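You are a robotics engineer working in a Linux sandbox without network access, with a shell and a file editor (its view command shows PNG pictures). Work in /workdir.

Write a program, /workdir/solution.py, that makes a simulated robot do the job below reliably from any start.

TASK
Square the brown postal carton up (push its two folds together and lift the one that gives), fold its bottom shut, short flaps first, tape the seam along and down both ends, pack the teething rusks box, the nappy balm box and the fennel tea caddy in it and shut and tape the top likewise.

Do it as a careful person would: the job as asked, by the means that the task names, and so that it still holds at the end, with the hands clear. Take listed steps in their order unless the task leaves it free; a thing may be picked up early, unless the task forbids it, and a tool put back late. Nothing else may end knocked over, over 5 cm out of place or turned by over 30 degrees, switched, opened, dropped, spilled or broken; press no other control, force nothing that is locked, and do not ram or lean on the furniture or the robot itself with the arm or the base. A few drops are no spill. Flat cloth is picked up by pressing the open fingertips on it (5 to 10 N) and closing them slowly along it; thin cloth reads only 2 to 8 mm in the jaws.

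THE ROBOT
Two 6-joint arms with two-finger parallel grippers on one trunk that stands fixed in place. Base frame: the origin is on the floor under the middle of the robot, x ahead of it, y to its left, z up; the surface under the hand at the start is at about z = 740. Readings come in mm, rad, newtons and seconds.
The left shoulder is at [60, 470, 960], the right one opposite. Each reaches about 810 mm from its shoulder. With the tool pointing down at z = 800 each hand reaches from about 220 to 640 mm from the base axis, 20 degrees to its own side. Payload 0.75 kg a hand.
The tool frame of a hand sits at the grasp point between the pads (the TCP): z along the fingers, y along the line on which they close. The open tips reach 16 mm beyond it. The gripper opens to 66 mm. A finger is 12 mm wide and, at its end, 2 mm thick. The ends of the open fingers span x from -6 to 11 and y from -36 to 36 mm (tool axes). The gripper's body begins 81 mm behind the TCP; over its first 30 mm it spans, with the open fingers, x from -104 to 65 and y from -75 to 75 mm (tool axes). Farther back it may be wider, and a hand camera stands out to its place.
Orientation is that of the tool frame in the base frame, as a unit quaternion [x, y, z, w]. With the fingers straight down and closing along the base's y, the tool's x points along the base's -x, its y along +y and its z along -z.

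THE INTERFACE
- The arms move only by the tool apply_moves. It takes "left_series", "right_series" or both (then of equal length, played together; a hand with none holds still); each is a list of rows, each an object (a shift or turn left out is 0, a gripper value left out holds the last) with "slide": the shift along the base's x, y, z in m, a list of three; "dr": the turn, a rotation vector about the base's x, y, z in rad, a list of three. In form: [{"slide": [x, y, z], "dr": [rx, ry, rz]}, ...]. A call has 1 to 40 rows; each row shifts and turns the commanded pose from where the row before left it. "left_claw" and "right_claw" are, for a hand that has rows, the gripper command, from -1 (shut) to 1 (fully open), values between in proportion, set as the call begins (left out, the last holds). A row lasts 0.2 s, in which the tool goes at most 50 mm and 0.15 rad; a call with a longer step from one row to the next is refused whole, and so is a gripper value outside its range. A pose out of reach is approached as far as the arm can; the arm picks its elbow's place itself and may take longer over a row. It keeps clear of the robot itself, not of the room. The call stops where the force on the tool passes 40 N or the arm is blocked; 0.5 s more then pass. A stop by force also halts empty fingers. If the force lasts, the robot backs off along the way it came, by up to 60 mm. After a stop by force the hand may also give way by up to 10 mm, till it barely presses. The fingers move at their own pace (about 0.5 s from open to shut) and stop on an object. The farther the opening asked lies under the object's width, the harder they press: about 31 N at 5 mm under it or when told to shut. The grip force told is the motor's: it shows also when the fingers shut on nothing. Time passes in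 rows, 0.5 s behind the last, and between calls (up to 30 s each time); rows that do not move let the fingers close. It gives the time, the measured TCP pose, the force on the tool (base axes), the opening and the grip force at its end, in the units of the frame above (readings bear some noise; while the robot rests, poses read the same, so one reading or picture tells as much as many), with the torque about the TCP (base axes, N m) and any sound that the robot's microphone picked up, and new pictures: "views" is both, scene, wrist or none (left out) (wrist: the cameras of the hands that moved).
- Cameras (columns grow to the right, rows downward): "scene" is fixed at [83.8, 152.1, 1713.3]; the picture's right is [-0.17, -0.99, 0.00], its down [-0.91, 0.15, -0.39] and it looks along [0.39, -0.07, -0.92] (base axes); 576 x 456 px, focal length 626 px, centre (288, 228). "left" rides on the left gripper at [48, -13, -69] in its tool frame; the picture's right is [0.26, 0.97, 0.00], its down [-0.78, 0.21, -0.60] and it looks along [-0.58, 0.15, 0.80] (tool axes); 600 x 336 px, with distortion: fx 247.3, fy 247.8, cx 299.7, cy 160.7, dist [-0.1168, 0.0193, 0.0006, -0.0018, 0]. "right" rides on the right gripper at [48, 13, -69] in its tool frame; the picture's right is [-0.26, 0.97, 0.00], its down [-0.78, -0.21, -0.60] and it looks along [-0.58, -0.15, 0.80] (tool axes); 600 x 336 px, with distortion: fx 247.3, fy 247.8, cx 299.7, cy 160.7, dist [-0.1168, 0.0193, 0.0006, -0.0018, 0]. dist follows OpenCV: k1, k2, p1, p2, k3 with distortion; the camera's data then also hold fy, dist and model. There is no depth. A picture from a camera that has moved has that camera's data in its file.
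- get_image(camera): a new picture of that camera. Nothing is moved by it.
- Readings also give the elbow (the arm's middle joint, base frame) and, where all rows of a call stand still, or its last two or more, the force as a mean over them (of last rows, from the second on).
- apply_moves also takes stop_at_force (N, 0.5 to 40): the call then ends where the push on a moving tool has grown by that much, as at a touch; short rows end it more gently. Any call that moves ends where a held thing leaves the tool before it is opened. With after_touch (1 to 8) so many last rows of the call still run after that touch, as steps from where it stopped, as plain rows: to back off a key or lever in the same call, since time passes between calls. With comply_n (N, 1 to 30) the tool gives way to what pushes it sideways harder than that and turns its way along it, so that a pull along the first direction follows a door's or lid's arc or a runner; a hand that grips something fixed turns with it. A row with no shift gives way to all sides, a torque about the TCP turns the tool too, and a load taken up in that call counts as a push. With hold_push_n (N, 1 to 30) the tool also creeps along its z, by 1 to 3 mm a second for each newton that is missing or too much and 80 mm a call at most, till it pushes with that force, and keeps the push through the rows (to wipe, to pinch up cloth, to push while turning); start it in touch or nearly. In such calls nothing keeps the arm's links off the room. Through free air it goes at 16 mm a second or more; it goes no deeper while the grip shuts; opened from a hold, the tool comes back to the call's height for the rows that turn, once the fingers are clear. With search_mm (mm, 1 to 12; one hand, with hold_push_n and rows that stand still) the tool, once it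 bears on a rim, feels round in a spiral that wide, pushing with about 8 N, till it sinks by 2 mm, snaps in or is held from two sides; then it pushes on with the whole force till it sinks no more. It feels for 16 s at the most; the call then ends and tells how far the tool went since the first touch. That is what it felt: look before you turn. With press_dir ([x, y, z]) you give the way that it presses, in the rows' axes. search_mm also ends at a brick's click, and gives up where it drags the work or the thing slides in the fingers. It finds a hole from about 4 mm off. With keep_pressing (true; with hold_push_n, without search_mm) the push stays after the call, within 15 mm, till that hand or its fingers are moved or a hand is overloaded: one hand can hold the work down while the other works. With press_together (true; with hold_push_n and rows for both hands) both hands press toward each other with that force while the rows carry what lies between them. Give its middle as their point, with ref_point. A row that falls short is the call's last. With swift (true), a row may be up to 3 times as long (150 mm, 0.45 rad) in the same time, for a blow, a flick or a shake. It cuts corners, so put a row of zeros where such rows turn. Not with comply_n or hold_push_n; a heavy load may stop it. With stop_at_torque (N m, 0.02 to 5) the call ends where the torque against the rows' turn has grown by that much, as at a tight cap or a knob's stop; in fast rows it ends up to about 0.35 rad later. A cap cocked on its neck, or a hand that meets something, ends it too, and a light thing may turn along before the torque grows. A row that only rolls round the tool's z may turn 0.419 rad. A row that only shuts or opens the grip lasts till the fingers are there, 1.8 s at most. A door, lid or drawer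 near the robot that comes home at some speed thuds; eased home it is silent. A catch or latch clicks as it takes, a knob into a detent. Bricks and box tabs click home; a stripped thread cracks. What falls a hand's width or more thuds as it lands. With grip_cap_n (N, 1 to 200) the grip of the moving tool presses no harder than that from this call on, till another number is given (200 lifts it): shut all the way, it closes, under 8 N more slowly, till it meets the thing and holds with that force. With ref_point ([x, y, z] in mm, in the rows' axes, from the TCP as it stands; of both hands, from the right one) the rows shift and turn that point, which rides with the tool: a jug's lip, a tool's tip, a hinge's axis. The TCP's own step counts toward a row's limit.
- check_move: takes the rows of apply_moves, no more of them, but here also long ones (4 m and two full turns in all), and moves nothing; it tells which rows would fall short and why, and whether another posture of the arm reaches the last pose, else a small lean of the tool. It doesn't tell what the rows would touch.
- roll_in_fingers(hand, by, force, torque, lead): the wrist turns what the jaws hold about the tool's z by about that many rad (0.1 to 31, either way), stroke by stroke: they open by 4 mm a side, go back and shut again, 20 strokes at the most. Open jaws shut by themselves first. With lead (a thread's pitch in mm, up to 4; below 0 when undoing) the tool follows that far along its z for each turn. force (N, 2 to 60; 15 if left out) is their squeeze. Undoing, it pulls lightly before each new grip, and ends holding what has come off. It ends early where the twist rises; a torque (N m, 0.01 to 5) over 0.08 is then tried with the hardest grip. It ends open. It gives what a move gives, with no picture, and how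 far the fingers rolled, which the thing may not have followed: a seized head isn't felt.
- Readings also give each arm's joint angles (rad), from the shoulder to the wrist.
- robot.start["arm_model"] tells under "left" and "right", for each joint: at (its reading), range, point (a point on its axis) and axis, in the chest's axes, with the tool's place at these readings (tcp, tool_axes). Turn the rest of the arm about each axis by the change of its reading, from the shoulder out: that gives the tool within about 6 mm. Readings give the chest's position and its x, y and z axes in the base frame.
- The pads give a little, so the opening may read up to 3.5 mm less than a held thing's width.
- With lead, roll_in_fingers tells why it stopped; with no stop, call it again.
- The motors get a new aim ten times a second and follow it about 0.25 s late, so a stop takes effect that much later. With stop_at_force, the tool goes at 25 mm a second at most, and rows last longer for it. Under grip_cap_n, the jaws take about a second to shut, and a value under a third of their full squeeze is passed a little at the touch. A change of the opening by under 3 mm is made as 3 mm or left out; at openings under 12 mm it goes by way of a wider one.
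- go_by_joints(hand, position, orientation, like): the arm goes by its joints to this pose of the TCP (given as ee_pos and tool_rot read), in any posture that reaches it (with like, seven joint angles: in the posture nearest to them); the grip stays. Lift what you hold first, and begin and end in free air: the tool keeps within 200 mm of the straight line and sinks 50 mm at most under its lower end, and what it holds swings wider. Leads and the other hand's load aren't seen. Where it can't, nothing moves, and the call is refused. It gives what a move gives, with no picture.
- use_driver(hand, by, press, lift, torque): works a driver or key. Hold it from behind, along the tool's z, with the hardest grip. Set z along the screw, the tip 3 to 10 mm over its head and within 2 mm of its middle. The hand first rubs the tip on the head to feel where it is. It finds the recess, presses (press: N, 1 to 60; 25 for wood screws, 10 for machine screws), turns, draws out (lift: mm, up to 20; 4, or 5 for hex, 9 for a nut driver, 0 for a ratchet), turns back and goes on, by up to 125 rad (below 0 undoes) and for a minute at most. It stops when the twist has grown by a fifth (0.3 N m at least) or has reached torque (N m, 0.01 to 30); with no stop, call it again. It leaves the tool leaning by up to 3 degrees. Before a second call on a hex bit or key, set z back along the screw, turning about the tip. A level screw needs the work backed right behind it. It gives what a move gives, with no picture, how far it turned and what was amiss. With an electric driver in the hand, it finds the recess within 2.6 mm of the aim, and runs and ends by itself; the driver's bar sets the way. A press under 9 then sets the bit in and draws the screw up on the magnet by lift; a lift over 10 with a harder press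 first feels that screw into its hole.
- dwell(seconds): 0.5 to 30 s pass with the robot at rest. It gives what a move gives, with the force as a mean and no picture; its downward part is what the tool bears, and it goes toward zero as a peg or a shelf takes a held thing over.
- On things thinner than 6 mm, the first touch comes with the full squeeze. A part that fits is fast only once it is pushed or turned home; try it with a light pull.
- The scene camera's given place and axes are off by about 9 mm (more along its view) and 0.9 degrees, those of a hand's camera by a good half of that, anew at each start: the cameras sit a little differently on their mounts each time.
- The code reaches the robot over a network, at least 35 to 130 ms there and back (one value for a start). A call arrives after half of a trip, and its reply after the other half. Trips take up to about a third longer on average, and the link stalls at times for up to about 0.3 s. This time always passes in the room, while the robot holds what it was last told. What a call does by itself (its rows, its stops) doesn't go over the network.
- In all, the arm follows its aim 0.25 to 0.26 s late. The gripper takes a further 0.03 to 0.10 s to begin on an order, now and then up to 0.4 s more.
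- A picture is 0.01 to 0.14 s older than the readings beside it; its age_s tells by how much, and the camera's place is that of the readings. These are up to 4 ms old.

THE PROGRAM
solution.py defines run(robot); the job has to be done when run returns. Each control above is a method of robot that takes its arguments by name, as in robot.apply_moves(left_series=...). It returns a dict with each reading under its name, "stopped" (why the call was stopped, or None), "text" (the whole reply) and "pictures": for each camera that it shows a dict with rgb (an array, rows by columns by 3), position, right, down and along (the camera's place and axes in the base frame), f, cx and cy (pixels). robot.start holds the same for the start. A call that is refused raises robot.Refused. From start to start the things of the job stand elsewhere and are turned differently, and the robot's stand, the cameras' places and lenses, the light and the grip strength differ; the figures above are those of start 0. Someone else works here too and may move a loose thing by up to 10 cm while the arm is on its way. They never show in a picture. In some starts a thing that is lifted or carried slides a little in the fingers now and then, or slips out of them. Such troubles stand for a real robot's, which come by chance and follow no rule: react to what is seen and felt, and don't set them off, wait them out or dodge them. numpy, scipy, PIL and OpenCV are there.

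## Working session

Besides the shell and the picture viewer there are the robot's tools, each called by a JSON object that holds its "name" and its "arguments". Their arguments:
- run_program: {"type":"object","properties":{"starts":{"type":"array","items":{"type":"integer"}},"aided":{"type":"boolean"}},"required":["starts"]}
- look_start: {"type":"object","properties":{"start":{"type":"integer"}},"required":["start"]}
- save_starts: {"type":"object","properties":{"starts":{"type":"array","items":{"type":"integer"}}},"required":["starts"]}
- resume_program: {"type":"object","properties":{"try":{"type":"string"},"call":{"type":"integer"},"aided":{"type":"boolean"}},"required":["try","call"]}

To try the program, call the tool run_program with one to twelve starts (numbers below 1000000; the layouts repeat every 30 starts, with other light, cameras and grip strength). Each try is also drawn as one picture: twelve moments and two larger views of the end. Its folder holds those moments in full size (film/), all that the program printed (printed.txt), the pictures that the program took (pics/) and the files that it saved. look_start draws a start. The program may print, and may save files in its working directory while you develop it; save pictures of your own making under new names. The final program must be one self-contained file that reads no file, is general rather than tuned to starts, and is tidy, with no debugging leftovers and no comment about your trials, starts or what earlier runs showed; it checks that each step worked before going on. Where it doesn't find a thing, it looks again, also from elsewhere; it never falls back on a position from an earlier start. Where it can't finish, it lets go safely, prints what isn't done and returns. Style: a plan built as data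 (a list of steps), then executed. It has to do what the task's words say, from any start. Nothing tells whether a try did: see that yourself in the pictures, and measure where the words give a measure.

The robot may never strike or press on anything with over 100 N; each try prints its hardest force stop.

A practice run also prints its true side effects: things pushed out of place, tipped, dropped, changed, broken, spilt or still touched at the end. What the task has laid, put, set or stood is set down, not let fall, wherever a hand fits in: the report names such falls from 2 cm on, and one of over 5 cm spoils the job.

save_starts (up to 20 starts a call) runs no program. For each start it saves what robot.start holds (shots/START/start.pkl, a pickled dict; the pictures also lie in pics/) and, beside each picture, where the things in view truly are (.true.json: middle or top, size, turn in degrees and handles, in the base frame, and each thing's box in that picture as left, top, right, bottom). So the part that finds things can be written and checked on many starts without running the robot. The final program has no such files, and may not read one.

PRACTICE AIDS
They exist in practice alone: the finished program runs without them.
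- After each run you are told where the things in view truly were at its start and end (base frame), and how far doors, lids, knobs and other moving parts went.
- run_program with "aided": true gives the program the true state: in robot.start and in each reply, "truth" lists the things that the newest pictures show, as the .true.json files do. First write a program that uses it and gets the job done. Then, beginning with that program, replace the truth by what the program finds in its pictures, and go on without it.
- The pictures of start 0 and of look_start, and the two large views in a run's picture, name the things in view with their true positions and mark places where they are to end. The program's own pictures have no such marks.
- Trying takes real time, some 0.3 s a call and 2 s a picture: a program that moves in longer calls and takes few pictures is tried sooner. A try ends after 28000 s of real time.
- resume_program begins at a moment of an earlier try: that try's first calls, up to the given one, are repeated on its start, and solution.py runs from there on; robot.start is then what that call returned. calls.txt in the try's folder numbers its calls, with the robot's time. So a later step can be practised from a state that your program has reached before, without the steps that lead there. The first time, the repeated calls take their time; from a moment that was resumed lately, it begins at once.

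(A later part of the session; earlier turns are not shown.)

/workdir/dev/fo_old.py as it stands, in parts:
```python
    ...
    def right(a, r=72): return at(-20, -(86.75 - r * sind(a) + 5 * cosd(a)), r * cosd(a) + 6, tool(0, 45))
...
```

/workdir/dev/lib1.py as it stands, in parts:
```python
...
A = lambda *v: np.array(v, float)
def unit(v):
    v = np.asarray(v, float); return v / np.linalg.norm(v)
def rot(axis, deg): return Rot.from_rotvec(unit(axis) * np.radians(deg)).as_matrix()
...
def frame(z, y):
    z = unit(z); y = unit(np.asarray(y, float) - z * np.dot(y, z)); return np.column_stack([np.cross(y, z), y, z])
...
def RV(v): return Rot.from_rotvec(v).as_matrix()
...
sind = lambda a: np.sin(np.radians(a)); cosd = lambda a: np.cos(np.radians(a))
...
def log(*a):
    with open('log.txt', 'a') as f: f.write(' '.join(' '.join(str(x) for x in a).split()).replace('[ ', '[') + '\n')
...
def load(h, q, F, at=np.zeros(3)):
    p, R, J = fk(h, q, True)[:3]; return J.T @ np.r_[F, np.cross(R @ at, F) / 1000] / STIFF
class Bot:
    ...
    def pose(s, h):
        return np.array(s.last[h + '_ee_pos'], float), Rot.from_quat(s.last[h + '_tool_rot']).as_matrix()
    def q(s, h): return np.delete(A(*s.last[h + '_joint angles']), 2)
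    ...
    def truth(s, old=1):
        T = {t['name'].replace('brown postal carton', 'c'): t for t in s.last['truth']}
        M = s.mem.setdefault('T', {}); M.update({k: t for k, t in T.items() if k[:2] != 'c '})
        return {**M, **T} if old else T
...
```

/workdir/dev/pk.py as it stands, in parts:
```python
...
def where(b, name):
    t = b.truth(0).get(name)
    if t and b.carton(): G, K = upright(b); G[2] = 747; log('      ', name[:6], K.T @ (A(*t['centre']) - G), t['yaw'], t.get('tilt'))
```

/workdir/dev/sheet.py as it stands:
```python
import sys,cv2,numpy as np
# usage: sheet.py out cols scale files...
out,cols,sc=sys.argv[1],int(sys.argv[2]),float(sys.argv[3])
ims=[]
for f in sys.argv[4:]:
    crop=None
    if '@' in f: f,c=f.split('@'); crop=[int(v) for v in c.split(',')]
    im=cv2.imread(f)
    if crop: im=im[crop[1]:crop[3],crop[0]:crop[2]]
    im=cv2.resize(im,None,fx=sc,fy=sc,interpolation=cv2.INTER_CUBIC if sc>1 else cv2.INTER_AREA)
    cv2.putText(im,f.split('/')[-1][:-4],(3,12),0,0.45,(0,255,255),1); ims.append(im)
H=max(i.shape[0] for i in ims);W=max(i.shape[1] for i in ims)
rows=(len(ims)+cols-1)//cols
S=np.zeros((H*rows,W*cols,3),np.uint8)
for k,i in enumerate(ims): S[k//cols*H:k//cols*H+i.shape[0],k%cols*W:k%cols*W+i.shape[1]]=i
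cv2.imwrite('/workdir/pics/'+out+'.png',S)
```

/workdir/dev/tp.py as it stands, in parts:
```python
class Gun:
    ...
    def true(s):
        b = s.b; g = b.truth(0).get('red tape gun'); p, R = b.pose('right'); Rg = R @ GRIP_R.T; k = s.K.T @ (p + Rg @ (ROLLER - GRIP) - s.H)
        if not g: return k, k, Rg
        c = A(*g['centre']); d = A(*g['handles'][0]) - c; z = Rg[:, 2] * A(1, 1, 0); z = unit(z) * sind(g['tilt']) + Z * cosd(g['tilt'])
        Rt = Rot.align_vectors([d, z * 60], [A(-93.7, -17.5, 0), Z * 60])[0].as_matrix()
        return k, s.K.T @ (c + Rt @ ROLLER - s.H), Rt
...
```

```bash
cd /workdir; dev/LS;  dev/L | sed -n '/ 80 l/,/== 3/p' | cut -c1-110
```

```text
## /workdir/runs/071_start3
0 away 0 |1 drag 4 |touch right 2 -0.4 -0.5 5.5
touch left 4 -3.2 -5.5 6.8
   carton [330 -60 748] yaw -91.1 up +w [0. 0.3] th 2
2 square 22 |touch right 3 0.4 -3.0 14.6
touch left 4 -4.6 -5.5 12.4
fold -24 -17.6 7.2
off -0.19648961912925444
touch right 5 -2.7 -8.0 3.5
   carton [420 -46 829] yaw -92.8 up +w [0. -0.1] th 85
3 stand 157 |!! joints left [347.3 183.8 976. ] [38.7 -9.1 128.3 23.3 20.7 18.3] [45.9 -10.3 129.5 -6.9 16.9 50. ]
!! joints right [339.2 -196.6 978.5] [38.9 -11.6 131.5 26.4 17.9 18.4] [45.7 -13.7 133.3 -9.7 14.8 55.7]
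   carton [346 -28 876] yaw -90.7 up -v [0. -0.] th 85
4 spread 184 |   carton [349 -26 876] yaw -90.3 up -v [0. -0.] th 84 bb:-13 fb:-10
5 shorts 201 |   carton [352 -22 876] yaw -85.3 up -v [-0. -0.] th 90 bb:-13 bt:2 fb:-11 lb:97 rb:98
6 yaw 243 |   carton [370 -58 876] yaw -167.1 up -v [-0. -0.] th 90 bb:-13 fb:-11 lb:96 rb:97
7 longs 264 |   carton [369 -57 876] yaw -168.3 up -v [-0. 0.] th 90 bb:53 fb:53 lb:96 rb:97
8 seal 293 |STOP stopped in row 12 (left hand): the force on the tool passed its limit at 40 N (the readings are from after the stop); the com
!! joints right [473.8 -449.4 1010.9] [-15.1 39.4 66.8 51.8 124.1 26.3] [-15.8 40.4 64.8 54.7 125.6 30.3]
!! joints right [488. -438.9 1038.4] [-17.8 43.7 59.3 63.6 128.9 42.4] [-15.9 40.7 63. 65. 125.5 42.4]
!! joints right [353.4 -366.9 1129.5] [-10.3 9.1 112.6 83.5 125.4 31.7] [-11.7 11.7 108. 81.4 125.7 33.2]
!! joints right [483.3 -457.5 1022.9] [-17.8 43.7 59.3 63.6 128.9 42.4] [-17.2 42.7 61.1 60.5 128. 38.3]
STOP stopped in row 33 (right hand): the force on the tool passed its limit at 58 N (the readings are from after the stop); the co
STOP stopped in row 3 (right hand): the force on the tool passed its limit at 49 N (the readings are from after the stop); the com
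FAILED stops
carton [344 -124 876] yaw 176.9 up -v [0. 0.2] th 92 bb:2 bt:-2 fb:90 lb:96 rb:98
40 80 l [412 95 754] e [1.4 2.5 -2. ] 0.4 F [1 1 3]
40 80 r [409 -200 923] e [1.2 0.6 3.6] 0.7 F [0 -3 7]
carton [431 -55 835] yaw -94.8 up +w [-0.3 -3.3] th 84
41 r [408 -198 923] e [0.1 2.4 3.7] 0.6 F [-4 -2 1]
carton [431 -51 837] yaw -96.3 up +w [2.1 -2.4] th 87
42 r [407 -189 924] e [-1.4 4.3 1.4] 0.5 F [1 0 3]
touch right 5 -2.7 -8.0 3.5
carton [429 -45 835] yaw -95.1 up +w [-0.1 -3. ] th 92
49 r [408 -182 913] e [-0.9 0.3 -2.3] 0.6 F [-1 -3 13]
carton [428 -41 835] yaw -95.0 up +w [-0.3 -3.3] th 94
50 l [412 127 788] e [0.7 -0.6 -1.4] 0.3 F [9 -6 -8]
50 r [409 -155 913] e [0.5 -2.1 -5. ] 0.9 F [-2 -3 9]
carton [429 -28 827] yaw -94.7 up +w [-0.1 -0. ] th 100
51 l [412 254 946] e [-1. 0.8 -2. ] 0.4 F [0 0 -6]
52 r [412 -61 876] e [1.2 -9.7 -5.7] 1.7 F [-6 -8 1]
carton [428 20 805] yaw -94.1 up +w [-1.2 -0.1] th 135
53 r [410 -191 917] e [1.7 1.9 3.8] 0.4 F [7 4 -1]
carton [420 -46 829] yaw -92.7 up +w [0. -0.] th 86
54 r [408 -218 952] e [0.4 0.1 -0.4] 0.4 F [1 2 -6]
carton [420 -46 829] yaw -92.8 up +w [0. -0.1] th 85
===== 3 stand 157.9
```

```bash
cd /workdir; dev/L | sed -n '/== 6/,$p' | cut -c1-170 | head -64
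```

```text
===== 6 yaw 243.3
82 r [402 -200 1119] e [1.5 0.3 -1.2] 0.3 F [-11 -8 -8]
83 l [228 -26 1066] e [-0.3 1.1 -0. ] 0.3 F [-4 17 -9]
83 r [478 -90 1044] e [1.4 1.4 -0.2] 0.1 F [-15 -7 -4]
84 l [245 -30 1004] e [0.4 -0.3 -2.1] 0.3 F [5 -19 4]
84 r [462 -50 1000] e [0.3 -0.8 -1.3] 0.4 F [-2 -1 2]
85 l [244 -28 1006] e [-0. 1.8 -0.3] 0.8 F [-2 7 0]
85 r [462 -49 1000] e [0.1 0.3 -1.8] 0.3 F [4 1 4]
carton [352 -21 878] yaw -84.7 up -v [1.1 0.1] th 89 bb:-13 fb:-11 lb:97 rb:97
86 l [365 34 1006] e [-0.4 -1.7 0.5] 0.4 F [-9 10 -5]
86 r [369 -177 1003] e [-1. 5. 1.9] 0.7 F [6 6 -2]
carton [372 -61 884] yaw -166.8 up -v [2.5 -1.3] th 90 bb:-15 fb:-15 lb:97 rb:97
87 l [366 36 1008] e [1.1 -0.6 1.5] 0.2 F [-9 10 -5]
87 r [368 -177 1003] e [-1.4 4.6 1.5] 0.7 F [-1 0 -2]
carton [370 -58 876] yaw -167.1 up -v [0. -0.] th 90 bb:-13 fb:-11 lb:96 rb:97
88 l [367 50 1056] e [2. 0.4 2.1] 0.4 F [0 0 -6]
88 r [337 -194 1038] e [0. 3.1 2.1] 0.4 F [5 6 0]
carton [370 -58 876] yaw -167.1 up -v [-0. -0.] th 90 bb:-13 fb:-11 lb:96 rb:97
===== 7 longs 264.4
89 l [330 117 1066] e [0.3 -0.6 0.6] 0.3 F [8 -7 3]
89 r [411 -235 1064] e [0.9 -0.7 -2. ] 0.3 F [-9 -1 -4]
90 l [342 74 996] e [1.5 -0.1 -0.4] 0.5 F [-6 7 -1]
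90 r [400 -192 998] e [-0. -1.5 1. ] 0.3 F [-1 0 -3]
91 l [359 10 999] e [4. 2.3 0.1] 0.9 F [-8 13 0]
91 r [392 -130 999] e [6.5 -6.1 0.1] 0.8 F [-6 -10 1]
carton [369 -57 876] yaw -167.5 up -v [-0. 0.] th 90 bb:26 fb:26 lb:96 rb:97
92 l [362 -17 961] e [0.5 2. 1.4] 1.9 F [-2 5 6]
92 r [379 -96 960] e [-0.4 1.3 0.4] 0.3 F [4 3 9]
carton [368 -56 876] yaw -167.6 up -v [-0. 0.] th 89 bb:73 fb:71 lb:96 rb:97
93 l [360 -16 945] e [-1.2 2.9 -0.8] 2.1 F [-3 5 8]
93 r [376 -97 943] e [-2.8 0.1 -2.5] 0.9 F [6 4 10]
carton [368 -56 876] yaw -167.5 up -v [-0. 0.] th 89 bb:91 fb:91 lb:96 rb:97
94 l [356 -4 992] e [-2. -0.3 -0.7] 0.3 F [9 -11 0]
94 r [382 -111 994] e [-0.5 1.4 1.6] 0.3 F [10 8 -1]
carton [369 -57 876] yaw -168.3 up -v [-0. 0.] th 90 bb:53 fb:53 lb:96 rb:97
95 l [335 95 1086] e [0.5 -3.4 -0.1] 0.4 F [6 -6 0]
95 r [406 -215 1086] e [0. -0.9 0.6] 0.3 F [0 0 -4]
carton [369 -57 876] yaw -168.3 up -v [-0. 0.] th 90 bb:53 fb:53 lb:96 rb:97
===== 8 seal 293.8
96 l [288 -64 1015] e [-2.9 5.1 -0.5] 0.3 F [-4 16 -3]
97 l [289 -69 991] e [-1.8 0.5 -0. ] 0.2 F [0 -4 3]
STOP stopped in row 12 (left hand): the force on the tool passed its limit at 40 N (the readings are from after the stop); the commanded pose is now the measured one
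98 l [286 -72 961] e [-4.7 -3.3 15.8] 1.4 F [-2 2 3]
carton [370 -70 876] yaw -166.9 up -v [0. -0.1] th 89 bb:65 bt:7 fb:75 ft:-4 lb:96 rb:97
99 r [329 -399 989] e [-1.2 0.6 9.1] 1.0 F [8 2 3]
{'name': 'red tape gun', 'centre': [460.0, -416.0, 769.0], 'size': [307.0, 125.0, 58.0], 'yaw': 31.0, 'tilt': 0, 'foot_top_z': [740.0, 798.0], 'handles': [[388.0, -479.0,
100 r [431 -455 907] e [-0.3 -1.2 5.8] 1.1 F [-6 0 2]
101 r [431 -452 818] e [0. 2. 2.2] 0.4 F [2 -1 4]
102 r [431 -455 773] e [0. -1.2 2.3] 0.3 F [1 0 4]
103 r [430 -455 772] e [-0.8 -1.1 1.2] 0.4 F [0 -1 6]
104 r [406 -426 853] e [-1.8 -0.9 -0. ] 0.9 F [-10 0 -2]
gun [1.2 -1. -1.9] h [1. 0.7 -1.6] 17.0 32 [732.0, 946.0] w 21.8 []
105 r [432 -428 935] e [-2.3 -1.7 -2.3] 1.2 F [-11 1 -4]
gun [1.2 -1.3 -2.6] h [2.1 -0.3 -1.5] 12.0 63 [748.0, 1065.0] w 21.8 []
!! joints right [473.8 -449.4 1010.9] [-15.1 39.4 66.8 51.8 124.1 26.3] [-15.8 40.4 64.8 54.7 125.6 30.3]
106 r [474 -449 1006] e [-14.6 12.7 -22.4] 8.0 F [-13 4 -4]
gun [2. -1.7 -2.2] h [1.6 -0.5 -1.5] 22.0 85 [803.0, 1138.0] w 21.8 []
!! joints right [488. -438.9 1038.4] [-17.8 43.7 59.3 63.6 128.9 42.4] [-15.9 40.7 63. 65. 125.5 42.4]
107 (165, 50, 56, (0, 0), -120) kin [164.4 -116.9 44.5] 51 true [162.9 -112.2 42.9] 52 ax [5.1 -2.1] F [2 0 -9] T 0.21
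108 (165, 40, 56) kin [165.5 -2.3 37.9] 52 true [164.3 2.4 36.3] 52 ax [2. -1.] F [-10 -6 -6] T 0.17
109 (165, 15, 56) kin [165. -7.4 14.2] 52 true [164.7 -2.4 12. ] 53 ax [0.7 -0.4] F [1 0 0] T 0.25
110 (165, -40, 56) kin [169.5 -5.7 -35. ] 51 true [167.8 -1.2 -37.6] 52 ax [-0.1 0.2] F [3 1 1] T 0.06
111 (132, -40, 60, (-5, 0)) kin [129.6 -1.1 -36.1] 57 true [131. 3.8 -36.9] 57 ax [-0.8 -1.3] F [14 6 -4] T -0.27
112 (130, -40, 77, (-5, 0)) kin [111. 4.3 -45.9] 76 true [110.7 9.1 -47.1] 76 ax [-1. -3.3] F [-13 -6 -5] T -0.01
```

```bash
cd /workdir
python3 dev/sheet.py a 5 0.5 $(for n in $(seq 0 19); do echo shots/$n/pics/000_scene.png; done); cp pics/a.png pics/b.png; python3 dev/sheet.py a 3 0.8 $(for n in 0 4 7 9 12 17; do echo shots/$n/pics/000_right.png; done)
```

```text
(no output)
```

View /workdir/pics/b.png

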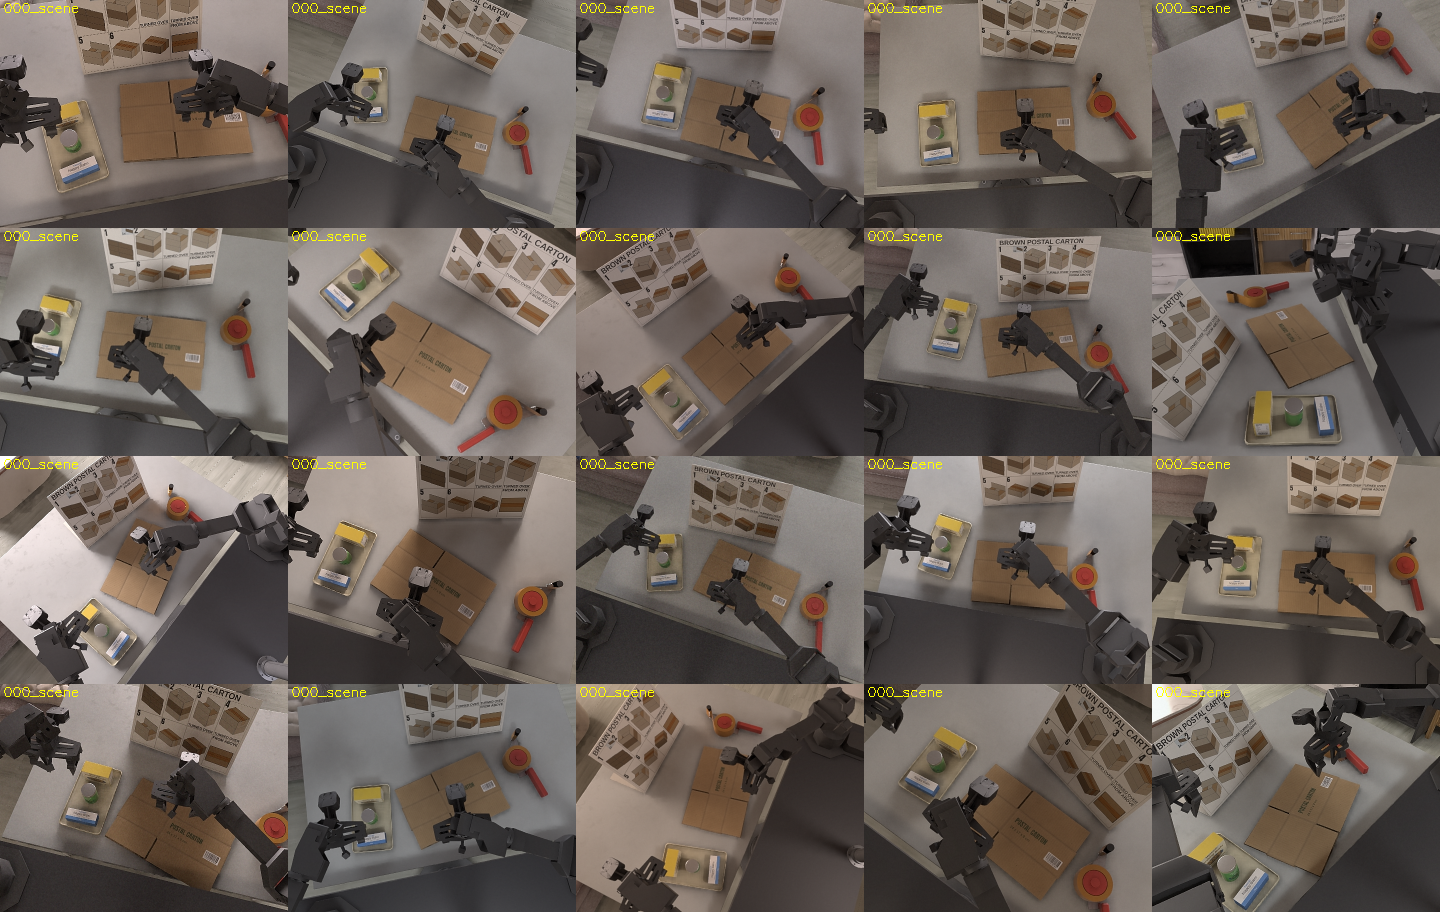

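View /workdir/pics/a.png

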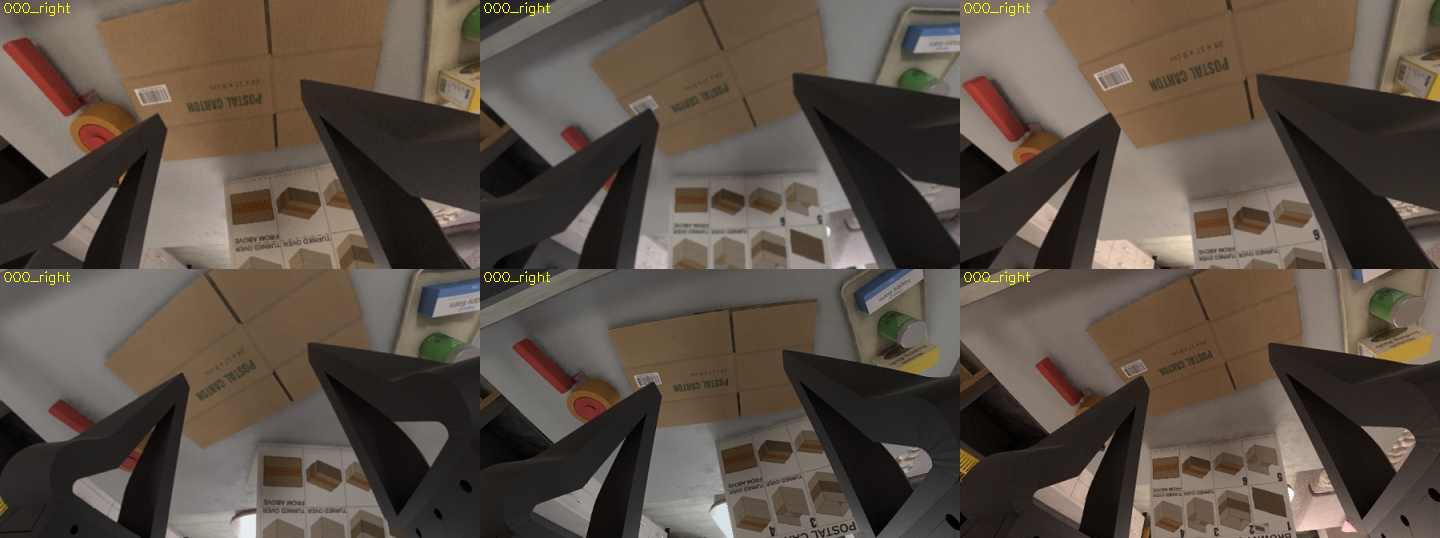

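```bash
cd /workdir; cat shots/4/pics/000_right.json | tr -d ' \n' | cut -c1-700; echo; cat > dev/ld.py <<'E'
import pickle, json, glob, sys, os
exec(open('/workdir/dev/lib1.py').read())
def start(n):
    s = pickle.load(open('/workdir/shots/%d/start.pkl' % n, 'rb')); T = {}
    for c in ('left', 'right', 'scene'):
        for t in json.load(open(f'/workdir/shots/{n}/pics/000_{c}.true.json'))['things']: T[t['name'].replace('brown postal carton', 'c')] = t
    return s, T
def hp(s, h): return np.array(s[h + '_ee_pos'], float), Rot.from_quat(s[h + '_tool_rot']).as_matrix()
E
python3 - <<'E'
exec(open('dev/ld.py').read())
np.set_printoptions(precision=2)
for n in range(0,20):
    s,T=start(n); c=T['c']; u=A(cosd(c['yaw']),sind(c['yaw']),0); v=np.cross(Z,u); C=A(*c['centre']); o=[]
    for cam in ('scene','right'):
        p=s['pictures'][cam]; R=np.column_stack([p['right'],p['down'],p['along']]); L=np.log(p['rgb'].astype(float)+6)
        def samp(P):
            q=(P-p['position'])@R; x=(q[:,0]/q[:,2]*p['f']+p['cx']).astype(int); y=(q[:,1]/q[:,2]*p['f']+p['cy']).astype(int)
            k=(x>=0)&(y>=0)&(x<L.shape[1])&(y<L.shape[0])&(q[:,2]>0); l=L[y[k],x[k]]; l=l[l.mean(1)>np.percentile(l.mean(1),40)]
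            return A(np.median(l[:,0]-l[:,1]),np.median(l[:,1]-l[:,2]),np.exp(np.median(l[:,1])))
        g=np.random.rand(2000,2); k=samp(C+np.outer(g[:,0]*330-80,u)+np.outer(g[:,1]*200-100,v))
        P=np.c_[g[:,0]*420+220,g[:,1]*900-520,0*g[:,0]+740]; d=P-C; t=samp(P[(np.abs(d@u-85)>230)|(np.abs(d@v)>160)])
        o+=[t[:2],int(t[2]),(k-t)[:2],int(k[2])]
    p=s['pictures']['right']; P,R=hp(s,'right')
    print(n,*o,((p['position']-P)@R).round(0),round(p['f']))
E
```

```text
{"position":[238.0,-24.4,1107.6],"right":[0.2509,0.9679,-0.0163],"down":[0.7816,-0.1926,0.5932],"along":[0.5711,-0.1616,-0.8049],"f":247.3,"cx":299.7,"cy":160.7,"fy":247.8,"dist":[-0.1168,0.0193,0.0006,-0.0018,0],"model":"radial","age_s":0.016}

0 [0.1  0.07] 122 [0.18 0.25] 92 [0.1  0.09] 122 [0.17 0.26] 93 [ 48.  13. -69.] 247
1 [0.04 0.03] 135 [0.17 0.24] 106 [0.03 0.05] 142 [0.17 0.24] 119 [ 47.  12. -69.] 247
2 [0.06 0.02] 126 [0.16 0.23] 94 [0.06 0.06] 127 [0.16 0.23] 101 [ 48.  13. -69.] 247
3 [0.07 0.07] 128 [0.18 0.24] 92 [0.09 0.06] 106 [0.17 0.24] 90 [ 48.  13. -69.] 247
4 [0.05 0.03] 124 [0.17 0.25] 92 [0.03 0.02] 114 [0.17 0.25] 92 [ 48.  13. -69.] 247
5 [0.02 0.03] 155 [0.17 0.24] 111 [0.04 0.04] 145 [0.16 0.22] 121 [ 48.  13. -69.] 247
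6 [0.06 0.04] 144 [0.16 0.23] 122 [0.08 0.04] 139 [0.16 0.23] 119 [ 47.  13. -69.] 247
7 [0.11 0.05] 113 [0.17 0.23] 79 [0.09 0.08] 135 [0.17 0.23] 95 [ 48.  13. -69.] 247
8 [0.05 0.03] 125 [0.17 0.24] 90 [0.04 0.02] 103 [0.16 0.24] 93 [ 48.  12. -69.] 247
9 [0.03 0.01] 121 [0.18 0.25] 92 [0.03 0.02] 115 [0.17 0.25] 94 [ 48.  12. -69.] 247
10 [0.06 0.01] 169 [0.16 0.23] 122 [ 0.04 -0.01] 108 [0.16 0.23] 97 [ 48.  13. -69.] 247
11 [0.09 0.06] 136 [0.19 0.24] 77 [0.13 0.08] 95 [0.18 0.24] 65 [ 48.  13. -69.] 247
12 [0.05 0.05] 119 [0.18 0.25] 88 [0.03 0.04] 98 [0.18 0.26] 79 [ 48.  12. -69.] 247
13 [0.04 0.02] 146 [0.21 0.29] 90 [0.13 0.11] 101 [0.16 0.25] 90 [ 48.  13. -69.] 247
14 [0.07 0.09] 133 [0.18 0.26] 97 [0.1  0.09] 108 [0.16 0.25] 98 [ 48.  13. -69.] 247
15 [0.08 0.05] 138 [0.2  0.27] 74 [0.08 0.06] 104 [0.17 0.25] 79 [ 47.  13. -69.] 247
16 [0.01 0.  ] 126 [0.18 0.25] 92 [0.1  0.06] 137 [0.18 0.25] 103 [ 48.  13. -69.] 247
17 [0.12 0.1 ] 125 [0.18 0.24] 87 [0.12 0.09] 108 [0.17 0.24] 83 [ 48.  12. -69.] 247
18 [0.07 0.06] 119 [0.2  0.27] 76 [0.1  0.07] 101 [0.18 0.25] 79 [ 48.  12. -69.] 247
19 [0.03 0.04] 135 [0.17 0.24] 97 [0.03 0.03] 137 [0.16 0.24] 101 [ 48.  13. -69.] 247
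```

```bash
cd /workdir; cat > dev/see.py <<'E'
class Prism:
    """A convex polygon in the xy plane, drawn out from z0 to z1, with a colour name."""
    def __init__(s, poly, z0, z1, colour):
        P = np.asarray(poly, float); k = len(P); e = np.roll(P, -1, 0) - P; s.colour = colour
        s.V = np.r_[np.c_[P, np.full(k, z0)], np.c_[P, np.full(k, z1)]]; s.mid = s.V.mean(0)
        N = np.c_[e[:, 1], -e[:, 0], np.zeros(k)]; N /= np.linalg.norm(N, axis=1)[:, None]
        N *= np.sign(((s.V[:k] - s.mid) * N).sum(1))[:, None]
        s.N = np.r_[N, [-Z, Z]]; s.D = np.r_[(s.V[:k] * N).sum(1), -z0, z1]; i = np.arange(k); j = (i + 1) % k
        s.edges = np.r_[np.c_[i, j, i, 0 * i + k], np.c_[i + k, j + k, i, 0 * i + k + 1], np.c_[j, j + k, i, j]]
        s.sharp = ((s.N[s.edges[:, 2]] * s.N[s.edges[:, 3]]).sum(1) < .5) & (np.ptp(s.V, axis=0).min() > 8)
def block(x, y, z, colour): return Prism([(x[0], y[0]), (x[1], y[0]), (x[1], y[1]), (x[0], y[1])], *z, colour)
def drum(x, y, r, z, colour): return Prism([(x + r * cosd(a), y + r * sind(a)) for a in range(0, 360, 12)], *z, colour)
def cast(solids, eye, rays):
    """For each ray from the eye: the distance to the first solid, that solid's index (-1: none) and its normal there."""
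    far = np.full(len(rays), np.inf); which = np.full(len(rays), -1); normal = np.zeros((len(rays), 3))
    for k, (o, R, S) in enumerate(solids):
        N = S.N @ R.T; slope = rays @ N.T; t = (S.D - N @ (eye - o)) / np.where(np.abs(slope) < 1e-9, 1e-9, slope)
        enter = np.where(slope < 0, t, -np.inf); t0 = enter.max(1)
        hit = (t0 < np.where(slope >= 0, t, np.inf).min(1)) & (t0 > 0) & (t0 < far)
        far[hit] = t0[hit]; which[hit] = k; normal[hit] = N[enter.argmax(1)[hit]]
    return far, which, normal
def ramp(x, a, b): return np.clip((x - a) / (b - a), 0, 1)
class View:
    """One undistorted picture with its camera. `err` is a turn (degrees) about `pivot` and a shift (mm) of that camera."""
    def __init__(s, pic, white=None, pivot=None):
        s.K = A([pic['f'], 0, pic['cx']], [0, pic.get('fy', pic['f']), pic['cy']], [0, 0, 1]); s.rgb = np.ascontiguousarray(pic['rgb'])
        if pic.get('dist') is not None: s.rgb = cv2.undistort(s.rgb, s.K, A(*pic['dist']))
        s.c = A(*pic['position']); s.R = Rot.from_matrix(np.column_stack([pic['right'], pic['down'], pic['along']])).as_matrix()
        s.pivot = s.c if pivot is None else pivot; s.size = A(s.rgb.shape[1], s.rgb.shape[0]); s.maps = {}; s.blind = []
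        L = np.log(cv2.GaussianBlur(s.rgb.astype(np.float32), (0, 0), .7) + 6)
        s.lum, s.a, s.b = L.mean(2), L[..., 0] - L[..., 1], L[..., 1] - L[..., 2]
        s.white = s.table_colour() if white is None else white; s.a -= s.white[0]; s.b -= s.white[1]
    def table_colour(s):
        P = np.array([(x, y, 740) for x in range(220, 640, 10) for y in range(-550, 480, 10)], float); px = s.project(P); px = px[s.inside(px)]
        lum, a, b = (s.read(m, px) for m in (s.lum, s.a, s.b)); k = lum > np.percentile(lum, 45); a, b = a[k], b[k]; k = np.ones(len(a), bool)
        for _ in range(3): w = A(np.median(a[k]), np.median(b[k])); k = np.hypot(a - w[0], b - w[1]) < .08; k |= not k.any()
        return w
    def camera(s, err=None):
        if err is None: return s.c, s.R
        Q = RV(np.radians(err[:3])); return s.pivot + Q @ (s.c - s.pivot) + err[3:], Q @ s.R
    def correct(s, err): s.c, s.R = s.camera(err); s.pivot = s.pivot + err[3:]
    def project(s, P, err=None):
        c, R = s.camera(err); q = (P - c) @ R @ s.K.T; return q[..., :2] / np.maximum(q[..., 2:], 1e-3)
    def rays(s, px, err=None):
        d = np.c_[px, np.ones(len(px))] @ np.linalg.inv(s.K).T @ s.camera(err)[1].T; return d / np.linalg.norm(d, axis=1)[:, None]
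    def inside(s, px, margin=3): return ((px > margin) & (px < s.size - 1 - margin)).all(-1)
    def read(s, image, px):
        p = px.astype(np.float32).reshape(-1, px.shape[-2], 2)
        return cv2.remap(image, p[..., 0], p[..., 1], cv2.INTER_LINEAR, borderMode=cv2.BORDER_REPLICATE).reshape(px.shape[:-1])
    def map(s, colour):
        """How much each pixel looks like that colour, from 0 to 1."""
        if colour not in s.maps:
            if colour == 'dark': m = ramp(np.exp(s.lum), 105, 35) * ramp(np.hypot(s.a, s.b), .3, .12)
            else:
                (a, b), wide = TINTS[colour]; along = (s.a * a + s.b * b) / (a * a + b * b); off = np.abs(s.a * b - s.b * a) / (a * a + b * b)
                m = np.clip(along, 0, 1) * ramp(off, 2 * wide, wide) * (ramp(along, 2.8, 2) if colour == 'kraft' else 1)
            s.maps[colour] = m.astype(np.float32)
        return s.maps[colour]
TINTS = dict(kraft=((.17, .245), .35), red=((.95, .1), .25), orange=((.42, .62), .25), yellow=((.12, .75), .25), green=((-.35, .45), .4), blue=((-.4, -.35), .4))
def outline(view, solids, err, spacing):
    """Visible points of the solids' edges: solid index, place on it, normal in the picture, and whether it ends that colour."""
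    eye = view.camera(err)[0]; K, L, T, rim = [], [], [], []
    for k, (o, R, S) in enumerate(solids):
        front = S.N @ (R.T @ (eye - o)) > S.D; f, g = front[S.edges[:, 2]], front[S.edges[:, 3]]
        for (i, j, _, _), edge in zip(S.edges[(f != g) | (f & g & S.sharp)], (f != g)[(f != g) | (f & g & S.sharp)]):
            a, b = S.V[i], S.V[j]; length = np.linalg.norm(np.cross(b - a, unit(R.T @ (eye - o) - (a + b) / 2)))
            n = int(min(60, length * view.K[0, 0] / np.linalg.norm(o + R @ (a + b) / 2 - eye) / spacing + .6))
            L += [a + (b - a) * (t + .5) / n for t in range(n)]; T += [unit(b - a)] * n; K += [k] * n; rim += [edge] * n
    if not K: return np.zeros(0, int), np.zeros((0, 3)), np.zeros((0, 2)), np.zeros(0, bool)
    K, L, T, rim = np.array(K), np.array(L), np.array(T), np.array(rim); P = placed(solids, K, L); px = view.project(P, err)
    t = view.project(placed(solids, K, L + T), err) - px; n = np.c_[t[:, 1], -t[:, 0]] / (np.linalg.norm(t, axis=1)[:, None] + 1e-9)
    mid = np.array([S.mid for _, _, S in solids])[K]; inner = L + 2 * (mid - L) / np.linalg.norm(mid - L, axis=1)[:, None]
    n *= np.where(((view.project(placed(solids, K, inner), err) - px) * n).sum(1) > 0, -1, 1)[:, None]
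    d = np.linalg.norm(P - eye, axis=1); ok = view.inside(px) & (cast(solids + view.blind, eye, (P - eye) / d[:, None])[0] > d - 1)
    pad = np.maximum(2, 5 * view.K[0, 0] / d)[:, None] * n
    far, which, normal = cast(solids + view.blind, eye, view.rays(px + pad, err)); own = cast(solids, eye, view.rays(px - pad, err))[2]
    colours = np.array([S.colour for _, _, S in solids + view.blind] + ['']); ends = rim & (colours[which] != colours[K]) & (colours[K] != 'any')
    ok &= (which < len(solids)) & (ends | (np.abs(far - d) > 25) | ((normal * own).sum(1) < .8) | (colours[which] != colours[K]))
    return K[ok], L[ok], n[ok], ends[ok]
def placed(solids, K, L):
    return np.array([o for o, _, _ in solids])[K] + np.einsum('nij,nj->ni', np.array([R for _, R, _ in solids])[K], L)
def steps_near(view, px, n, colours, reach):
    """The four clearest steps in the picture along each normal: where they are (px) and how clear (0 to 1)."""
    x = np.arange(-reach - 2, reach + 2.1, .5); t = np.c_[-n[:, 1], n[:, 0]]; G = np.zeros((len(px), len(x) - 4))
    def slope(image, k):
        p = sum(view.read(image, px[k, None] + x[:, None] * n[k, None] + d * t[k, None]) for d in (-2, 0, 2)) / 3; return p[:, :-4] - p[:, 4:]
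    for colour in set(colours):
        k = colours == colour
        G[k] = slope(view.map(colour), k) / .25 if colour else np.sqrt(slope(view.lum, k) ** 2 + slope(view.a, k) ** 2 + slope(view.b, k) ** 2) / .09
    l, m, r = G[:, :-2], G[:, 1:-1], G[:, 2:]; peak = np.where((m > l) & (m >= r) & (m > .2), m, 0); best = np.argsort(-peak, 1)[:, :4]
    l, m, r, peak = (np.take_along_axis(v, best, 1) for v in (l, m, r, peak))
    return x[3:-3][best] + .25 * np.clip((l - r) / np.minimum(l - 2 * m + r, -1e-6), -1, 1), peak ** 2 / (1 + peak ** 2)
def fit(views, model, x0, sigma, reach=20, tries=80):
    """Moves the parameters until the model's edges lie on those in the pictures.
    model(x) gives, for each view, its solids and its camera error. Returns x, its spread and the share of the outline that was found."""
    x0, sigma = np.asarray(x0, float), np.asarray(sigma, float); free = np.flatnonzero(sigma); x = x0.copy(); rng = np.random.default_rng(0)
    for reach, tries in ((reach, tries), (max(6, reach / 3), 8), (4, 1)):
        now = model(x); moved = [model(x + .05 * sigma * (np.arange(len(x)) == i)) for i in free]; J, at, clear, weight, rims = [], [], [], [], []
        for i, view in enumerate(views):
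            solids, err = now[i]; K, L, n, ends = outline(view, solids, err, 5 if tries < 10 else 8)
            if len(K) == 0: continue
            px = view.project(placed(solids, K, L), err)
            J.append(np.array([((view.project(placed(m[i][0], K, L), m[i][1]) - px) * n).sum(1) / .05 for m in moved]).T)
            a, c = steps_near(view, px, n, np.where(ends, np.array([S.colour for _, _, S in solids])[K], ''), reach)
            at.append(a); clear.append(c); weight.append(np.where(ends, 1, .5)); rims.append(ends | (not ends.any()))
        if not J: return x, sigma, 0.
        J, at, clear, weight, rims = map(np.concatenate, (J, at, clear, weight, rims)); z0 = (x - x0)[free] / sigma[free]; JJ = (J[:, :, None] * J[:, None]).reshape(len(J), -1)
        D = rng.normal(size=(tries, len(free))); D *= np.minimum(1, .6 * reach / np.sqrt(((D @ J.T) ** 2).mean(1) + 1e-9))[:, None]; D[0] = 0
        for width in np.geomspace(max(1.5, reach / 4), 1.2, 12):
            miss = at - (D @ J.T)[..., None]; w = clear * np.exp(-.5 * (miss / width) ** 2); total = w.sum(2); w *= (weight / (total + .2) / 6)[..., None] / width ** 2
            H = (w.sum(2) @ JJ).reshape(tries, len(free), -1) + np.eye(len(free))
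            D += np.linalg.solve(H, ((w * miss).sum(2) @ J - (z0 + D))[..., None])[..., 0]
        k = np.argmax(np.log1p(total / .2) @ weight / 6 - .5 * ((z0 + D) ** 2).sum(1)); x[free] += D[k] * sigma[free]
    spread = np.zeros(len(x)); spread[free] = np.sqrt(np.diag(np.linalg.inv(H[k]))) * sigma[free]
    return x, spread, float(np.mean(total[k][rims] > .15))
WALLS = dict(front=block((-120, 120), (-50.5, 50.5), (0, 3.5), 'kraft'), left=block((-85, 85), (-47, 47), (0, 3.5), 'kraft'))
FLAPS = dict(front=block((-119, 119), (0, 86), (-1.75, 1.75), 'kraft'), left=block((-82, 82), (0, 86), (-1.75, 1.75), 'kraft'))
def carton_solids(G, R, th, flaps=np.zeros(8)):
    """The carton with middle G and axes R (along the front wall, towards the top, across), opened to th degrees.
    flaps: the bottom ones, then the top ones, each in the order front, back, left, right."""
    d = A(cosd(th), 0, sind(th)); e = np.cross(Y, d); out = []
    for i, (kind, mid, N) in enumerate((('front', -85 * d, -Z), ('front', 85 * d, Z), ('left', -120 * X, -e * np.sign(e[0])), ('left', 120 * X, e * np.sign(e[0])))):
        out.append((G + R @ mid, R @ frame(N, Y), WALLS[kind]))
        for end, a in ((-1, flaps[i]), (1, flaps[4 + i])):
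            out.append((G + R @ (mid + 1.75 * N + end * WALLS[kind].D[-4] * Y), R @ frame(N * cosd(a) + end * Y * sind(a), end * Y * cosd(a) - N * sind(a)), FLAPS[kind]))
    return out
def lying(x, y, yaw, th=2, z=0):
    R = rot(Z, yaw); return carton_solids(A(x, y, 743.8 + 85 * sind(th) + z), R, th)
E
cat > dev/vt.py <<'E'
exec(open('/workdir/dev/ld.py').read()); exec(open('/workdir/dev/see.py').read())
def draw(view, solids, err=None, sc=2, crop=None):
    im = cv2.resize(view.rgb[..., ::-1], None, fx=sc, fy=sc, interpolation=cv2.INTER_CUBIC); K, L, n, ends = outline(view, solids, err, 3)
    px = (view.project(placed(solids, K, L), err) + .5) * sc - .5
    for p, e in zip(px, ends): cv2.circle(im, tuple(np.round(p * 16).astype(int).tolist()), 10, (0, 255, 0) if e else (255, 255, 0), -1, cv2.LINE_AA, 4)
    if crop and len(px):
        c = np.clip((px.max(0) + px.min(0)) / 2, A(*crop) / 2, A(*im.shape[1::-1]) - A(*crop) / 2).astype(int); im = im[c[1] - crop[1] // 2:c[1] + crop[1] // 2, c[0] - crop[0] // 2:c[0] + crop[0] // 2]
    return im
def sheet(ims, cols, name='a'):
    H = max(i.shape[0] for i in ims); W = max(i.shape[1] for i in ims); S = np.zeros((H * ((len(ims) + cols - 1) // cols), W * cols, 3), np.uint8)
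    for k, i in enumerate(ims): S[k // cols * H:k // cols * H + i.shape[0], k % cols * W:k % cols * W + i.shape[1]] = i
    cv2.imwrite('/workdir/pics/%s.png' % name, S)
def flatpose(T):
    c = T['c']; u = A(cosd(c['yaw']), sind(c['yaw']), 0); return A(*(A(*c['centre']) + 85 * u)[:2], c['yaw'])
E
cat > /tmp/t1.py <<'E'
exec(open('/workdir/dev/vt.py').read())
ims=[]
for n in range(20):
    s,T=start(n); S=lying(*flatpose(T)); o=[]
    for cam in ('scene','right'):
        t0=time.time(); v=View(s['pictures'][cam],pivot=hp(s,cam)[0] if cam!='scene' else None)
        e,sp,q=fit([v],lambda x:[(S,x)],np.zeros(6),[.6]*3+[9]*3 if cam=='scene' else [3]*3+[6]*3,25 if cam=='scene' else 40)
        o+=[v.white.round(2).tolist(),e,'%.2f %.1fs'%(q,time.time()-t0)]
        if n in(0,9,11): ims.append(draw(v,S,e,2,(640,440)))
    print(n,*o)
sheet(ims,2)
E
python3 /tmp/t1.py
```

```text
0 [0.1, 0.06] [ -0.2   0.8  -0.5   0.   -4.9 -13.2] 0.81 0.1s [0.27, 0.35] [ 0.4 -0.3  0.3  0.2  0.4  0.4] 0.00 0.1s
1 [0.04, 0.03] [ -0.9  -0.1  -0.3   2.8 -10.7  -8.1] 0.84 0.1s [0.02, 0.05] [-1.1 -0.1 -0.9  5.3  1.5 -0.4] 0.74 0.1s
2 [0.06, 0.02] [-0.2 -0.1 -0.1  4.5 -2.9 -7.3] 0.91 0.1s [0.05, 0.06] [ 0.3 -1.4 -4.7 -1.3  0.6 -3.4] 0.85 0.1s
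3 [0.07, 0.07] [-0.4 -0.5  0.1  9.1 -4.  -7.8] 0.94 0.1s [0.25, 0.31] [ 0.4 -2.2 -0.4  1.2  0.   1.1] 0.00 0.1s
4 [0.05, 0.02] [ 0.3  0.4 -0.6 -3.8  6.7 -3.9] 0.93 0.1s [0.02, 0.02] [-0.2 -1.5 -1.7  3.2  0.3 -3.8] 0.81 0.1s
5 [0.02, 0.03] [ 0.1 -0.1 -0.4  2.9  0.8  8.5] 0.85 0.1s [0.03, 0.03] [-0.5  2.  -4.8 -2.2 -3.1  8.7] 0.78 0.1s
6 [0.05, 0.03] [ -0.5   0.1   0.2  -1.  -10.6   6.1] 0.75 0.1s [0.07, 0.03] [ 0.6  0.6  1.1 -1.6  1.   4. ] 0.78 0.1s
7 [0.1, 0.05] [-0.3  0.2 -0.  -3.2  4.4  9. ] 0.93 0.1s [0.08, 0.07] [-0.2 -2.9 -0.6  3.7  1.8 -8.9] 0.79 0.1s
8 [0.05, 0.03] [-0.5  0.4 -0.7 -0.5 -4.6 -4.3] 0.93 0.1s [0.21, 0.26] [ 0.2  1.1 -0.4 -0.5 -0.1 -0.5] 0.00 0.1s
9 [0.03, 0.01] [ 0.2  0.4  0.1 -6.5  2.6 -2.5] 0.97 0.1s [0.03, 0.02] [ 0.9  0.1  1.  -4.1  1.6 10.2] 0.77 0.1s
10 [0.05, 0.01] [ 0.3  0.3 -0.5 -3.3  4.9 -2.4] 0.91 0.1s [0.08, 0.11] [ 0.1  2.2 -3.6 -0.9 -2.4  0.9] 0.74 0.1s
11 [0.08, 0.05] [ 0.1 -0.1  0.2  1.2  1.6  4.9] 0.86 0.1s [0.12, 0.07] [ 1.2 -2.  -1.1  3.5 -2.6  2.4] 0.86 0.1s
12 [0.05, 0.04] [ 0.3  0.5 -0.1 -3.   2.8 -0.5] 0.85 0.1s [0.03, 0.04] [ 3.7 -1.6  0.8 -7.   4.6  4.6] 0.84 0.1s
13 [0.04, 0.02] [-0.5  0.3  0.3 -1.2 -4.5  2.3] 0.89 0.1s [0.12, 0.11] [-0.3  2.  -0.4 -1.3 -1.9  5. ] 0.70 0.1s
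14 [0.07, 0.08] [-0.  -0.5 -0.4  5.6  2.8 10.8] 0.94 0.1s [0.09, 0.08] [-1.6 -3.1 -2.  -1.8  0.3  3.8] 0.73 0.1s
15 [0.07, 0.04] [-0.1 -0.2  0.1  5.1 -1.4  7.1] 0.72 0.1s [0.06, 0.03] [-2.5  2.5 -1.6 -2.3 -2.2  0.6] 0.76 0.1s
16 [0.0, -0.0] [-0.4  0.2  0.  -0.6 -1.7 -1. ] 0.79 0.1s [0.09, 0.06] [-2.4 -2.7  0.9  0.7  1.4  4.8] 0.82 0.1s
17 [0.12, 0.1] [ 0.2  0.2  0.2 -2.7  6.1 -0.8] 0.90 0.1s [0.11, 0.08] [-1.4 -3.4  2.5  0.3  0.9  5.9] 0.81 0.1s
18 [0.07, 0.06] [-0.4 -0.2  0.3  0.9 -9.4  9.2] 0.68 0.1s [0.11, 0.07] [-0.6  0.4 -0.4 -4.9 -0.2  9.6] 0.82 0.1s
19 [0.03, 0.04] [-1.  -0.3  0.7  6.9 -0.9 -1.9] 0.98 0.1s [0.03, 0.02] [ 2.4 -1.2  3.1 -5.3  3.2  1.8] 0.92 0.1s
```

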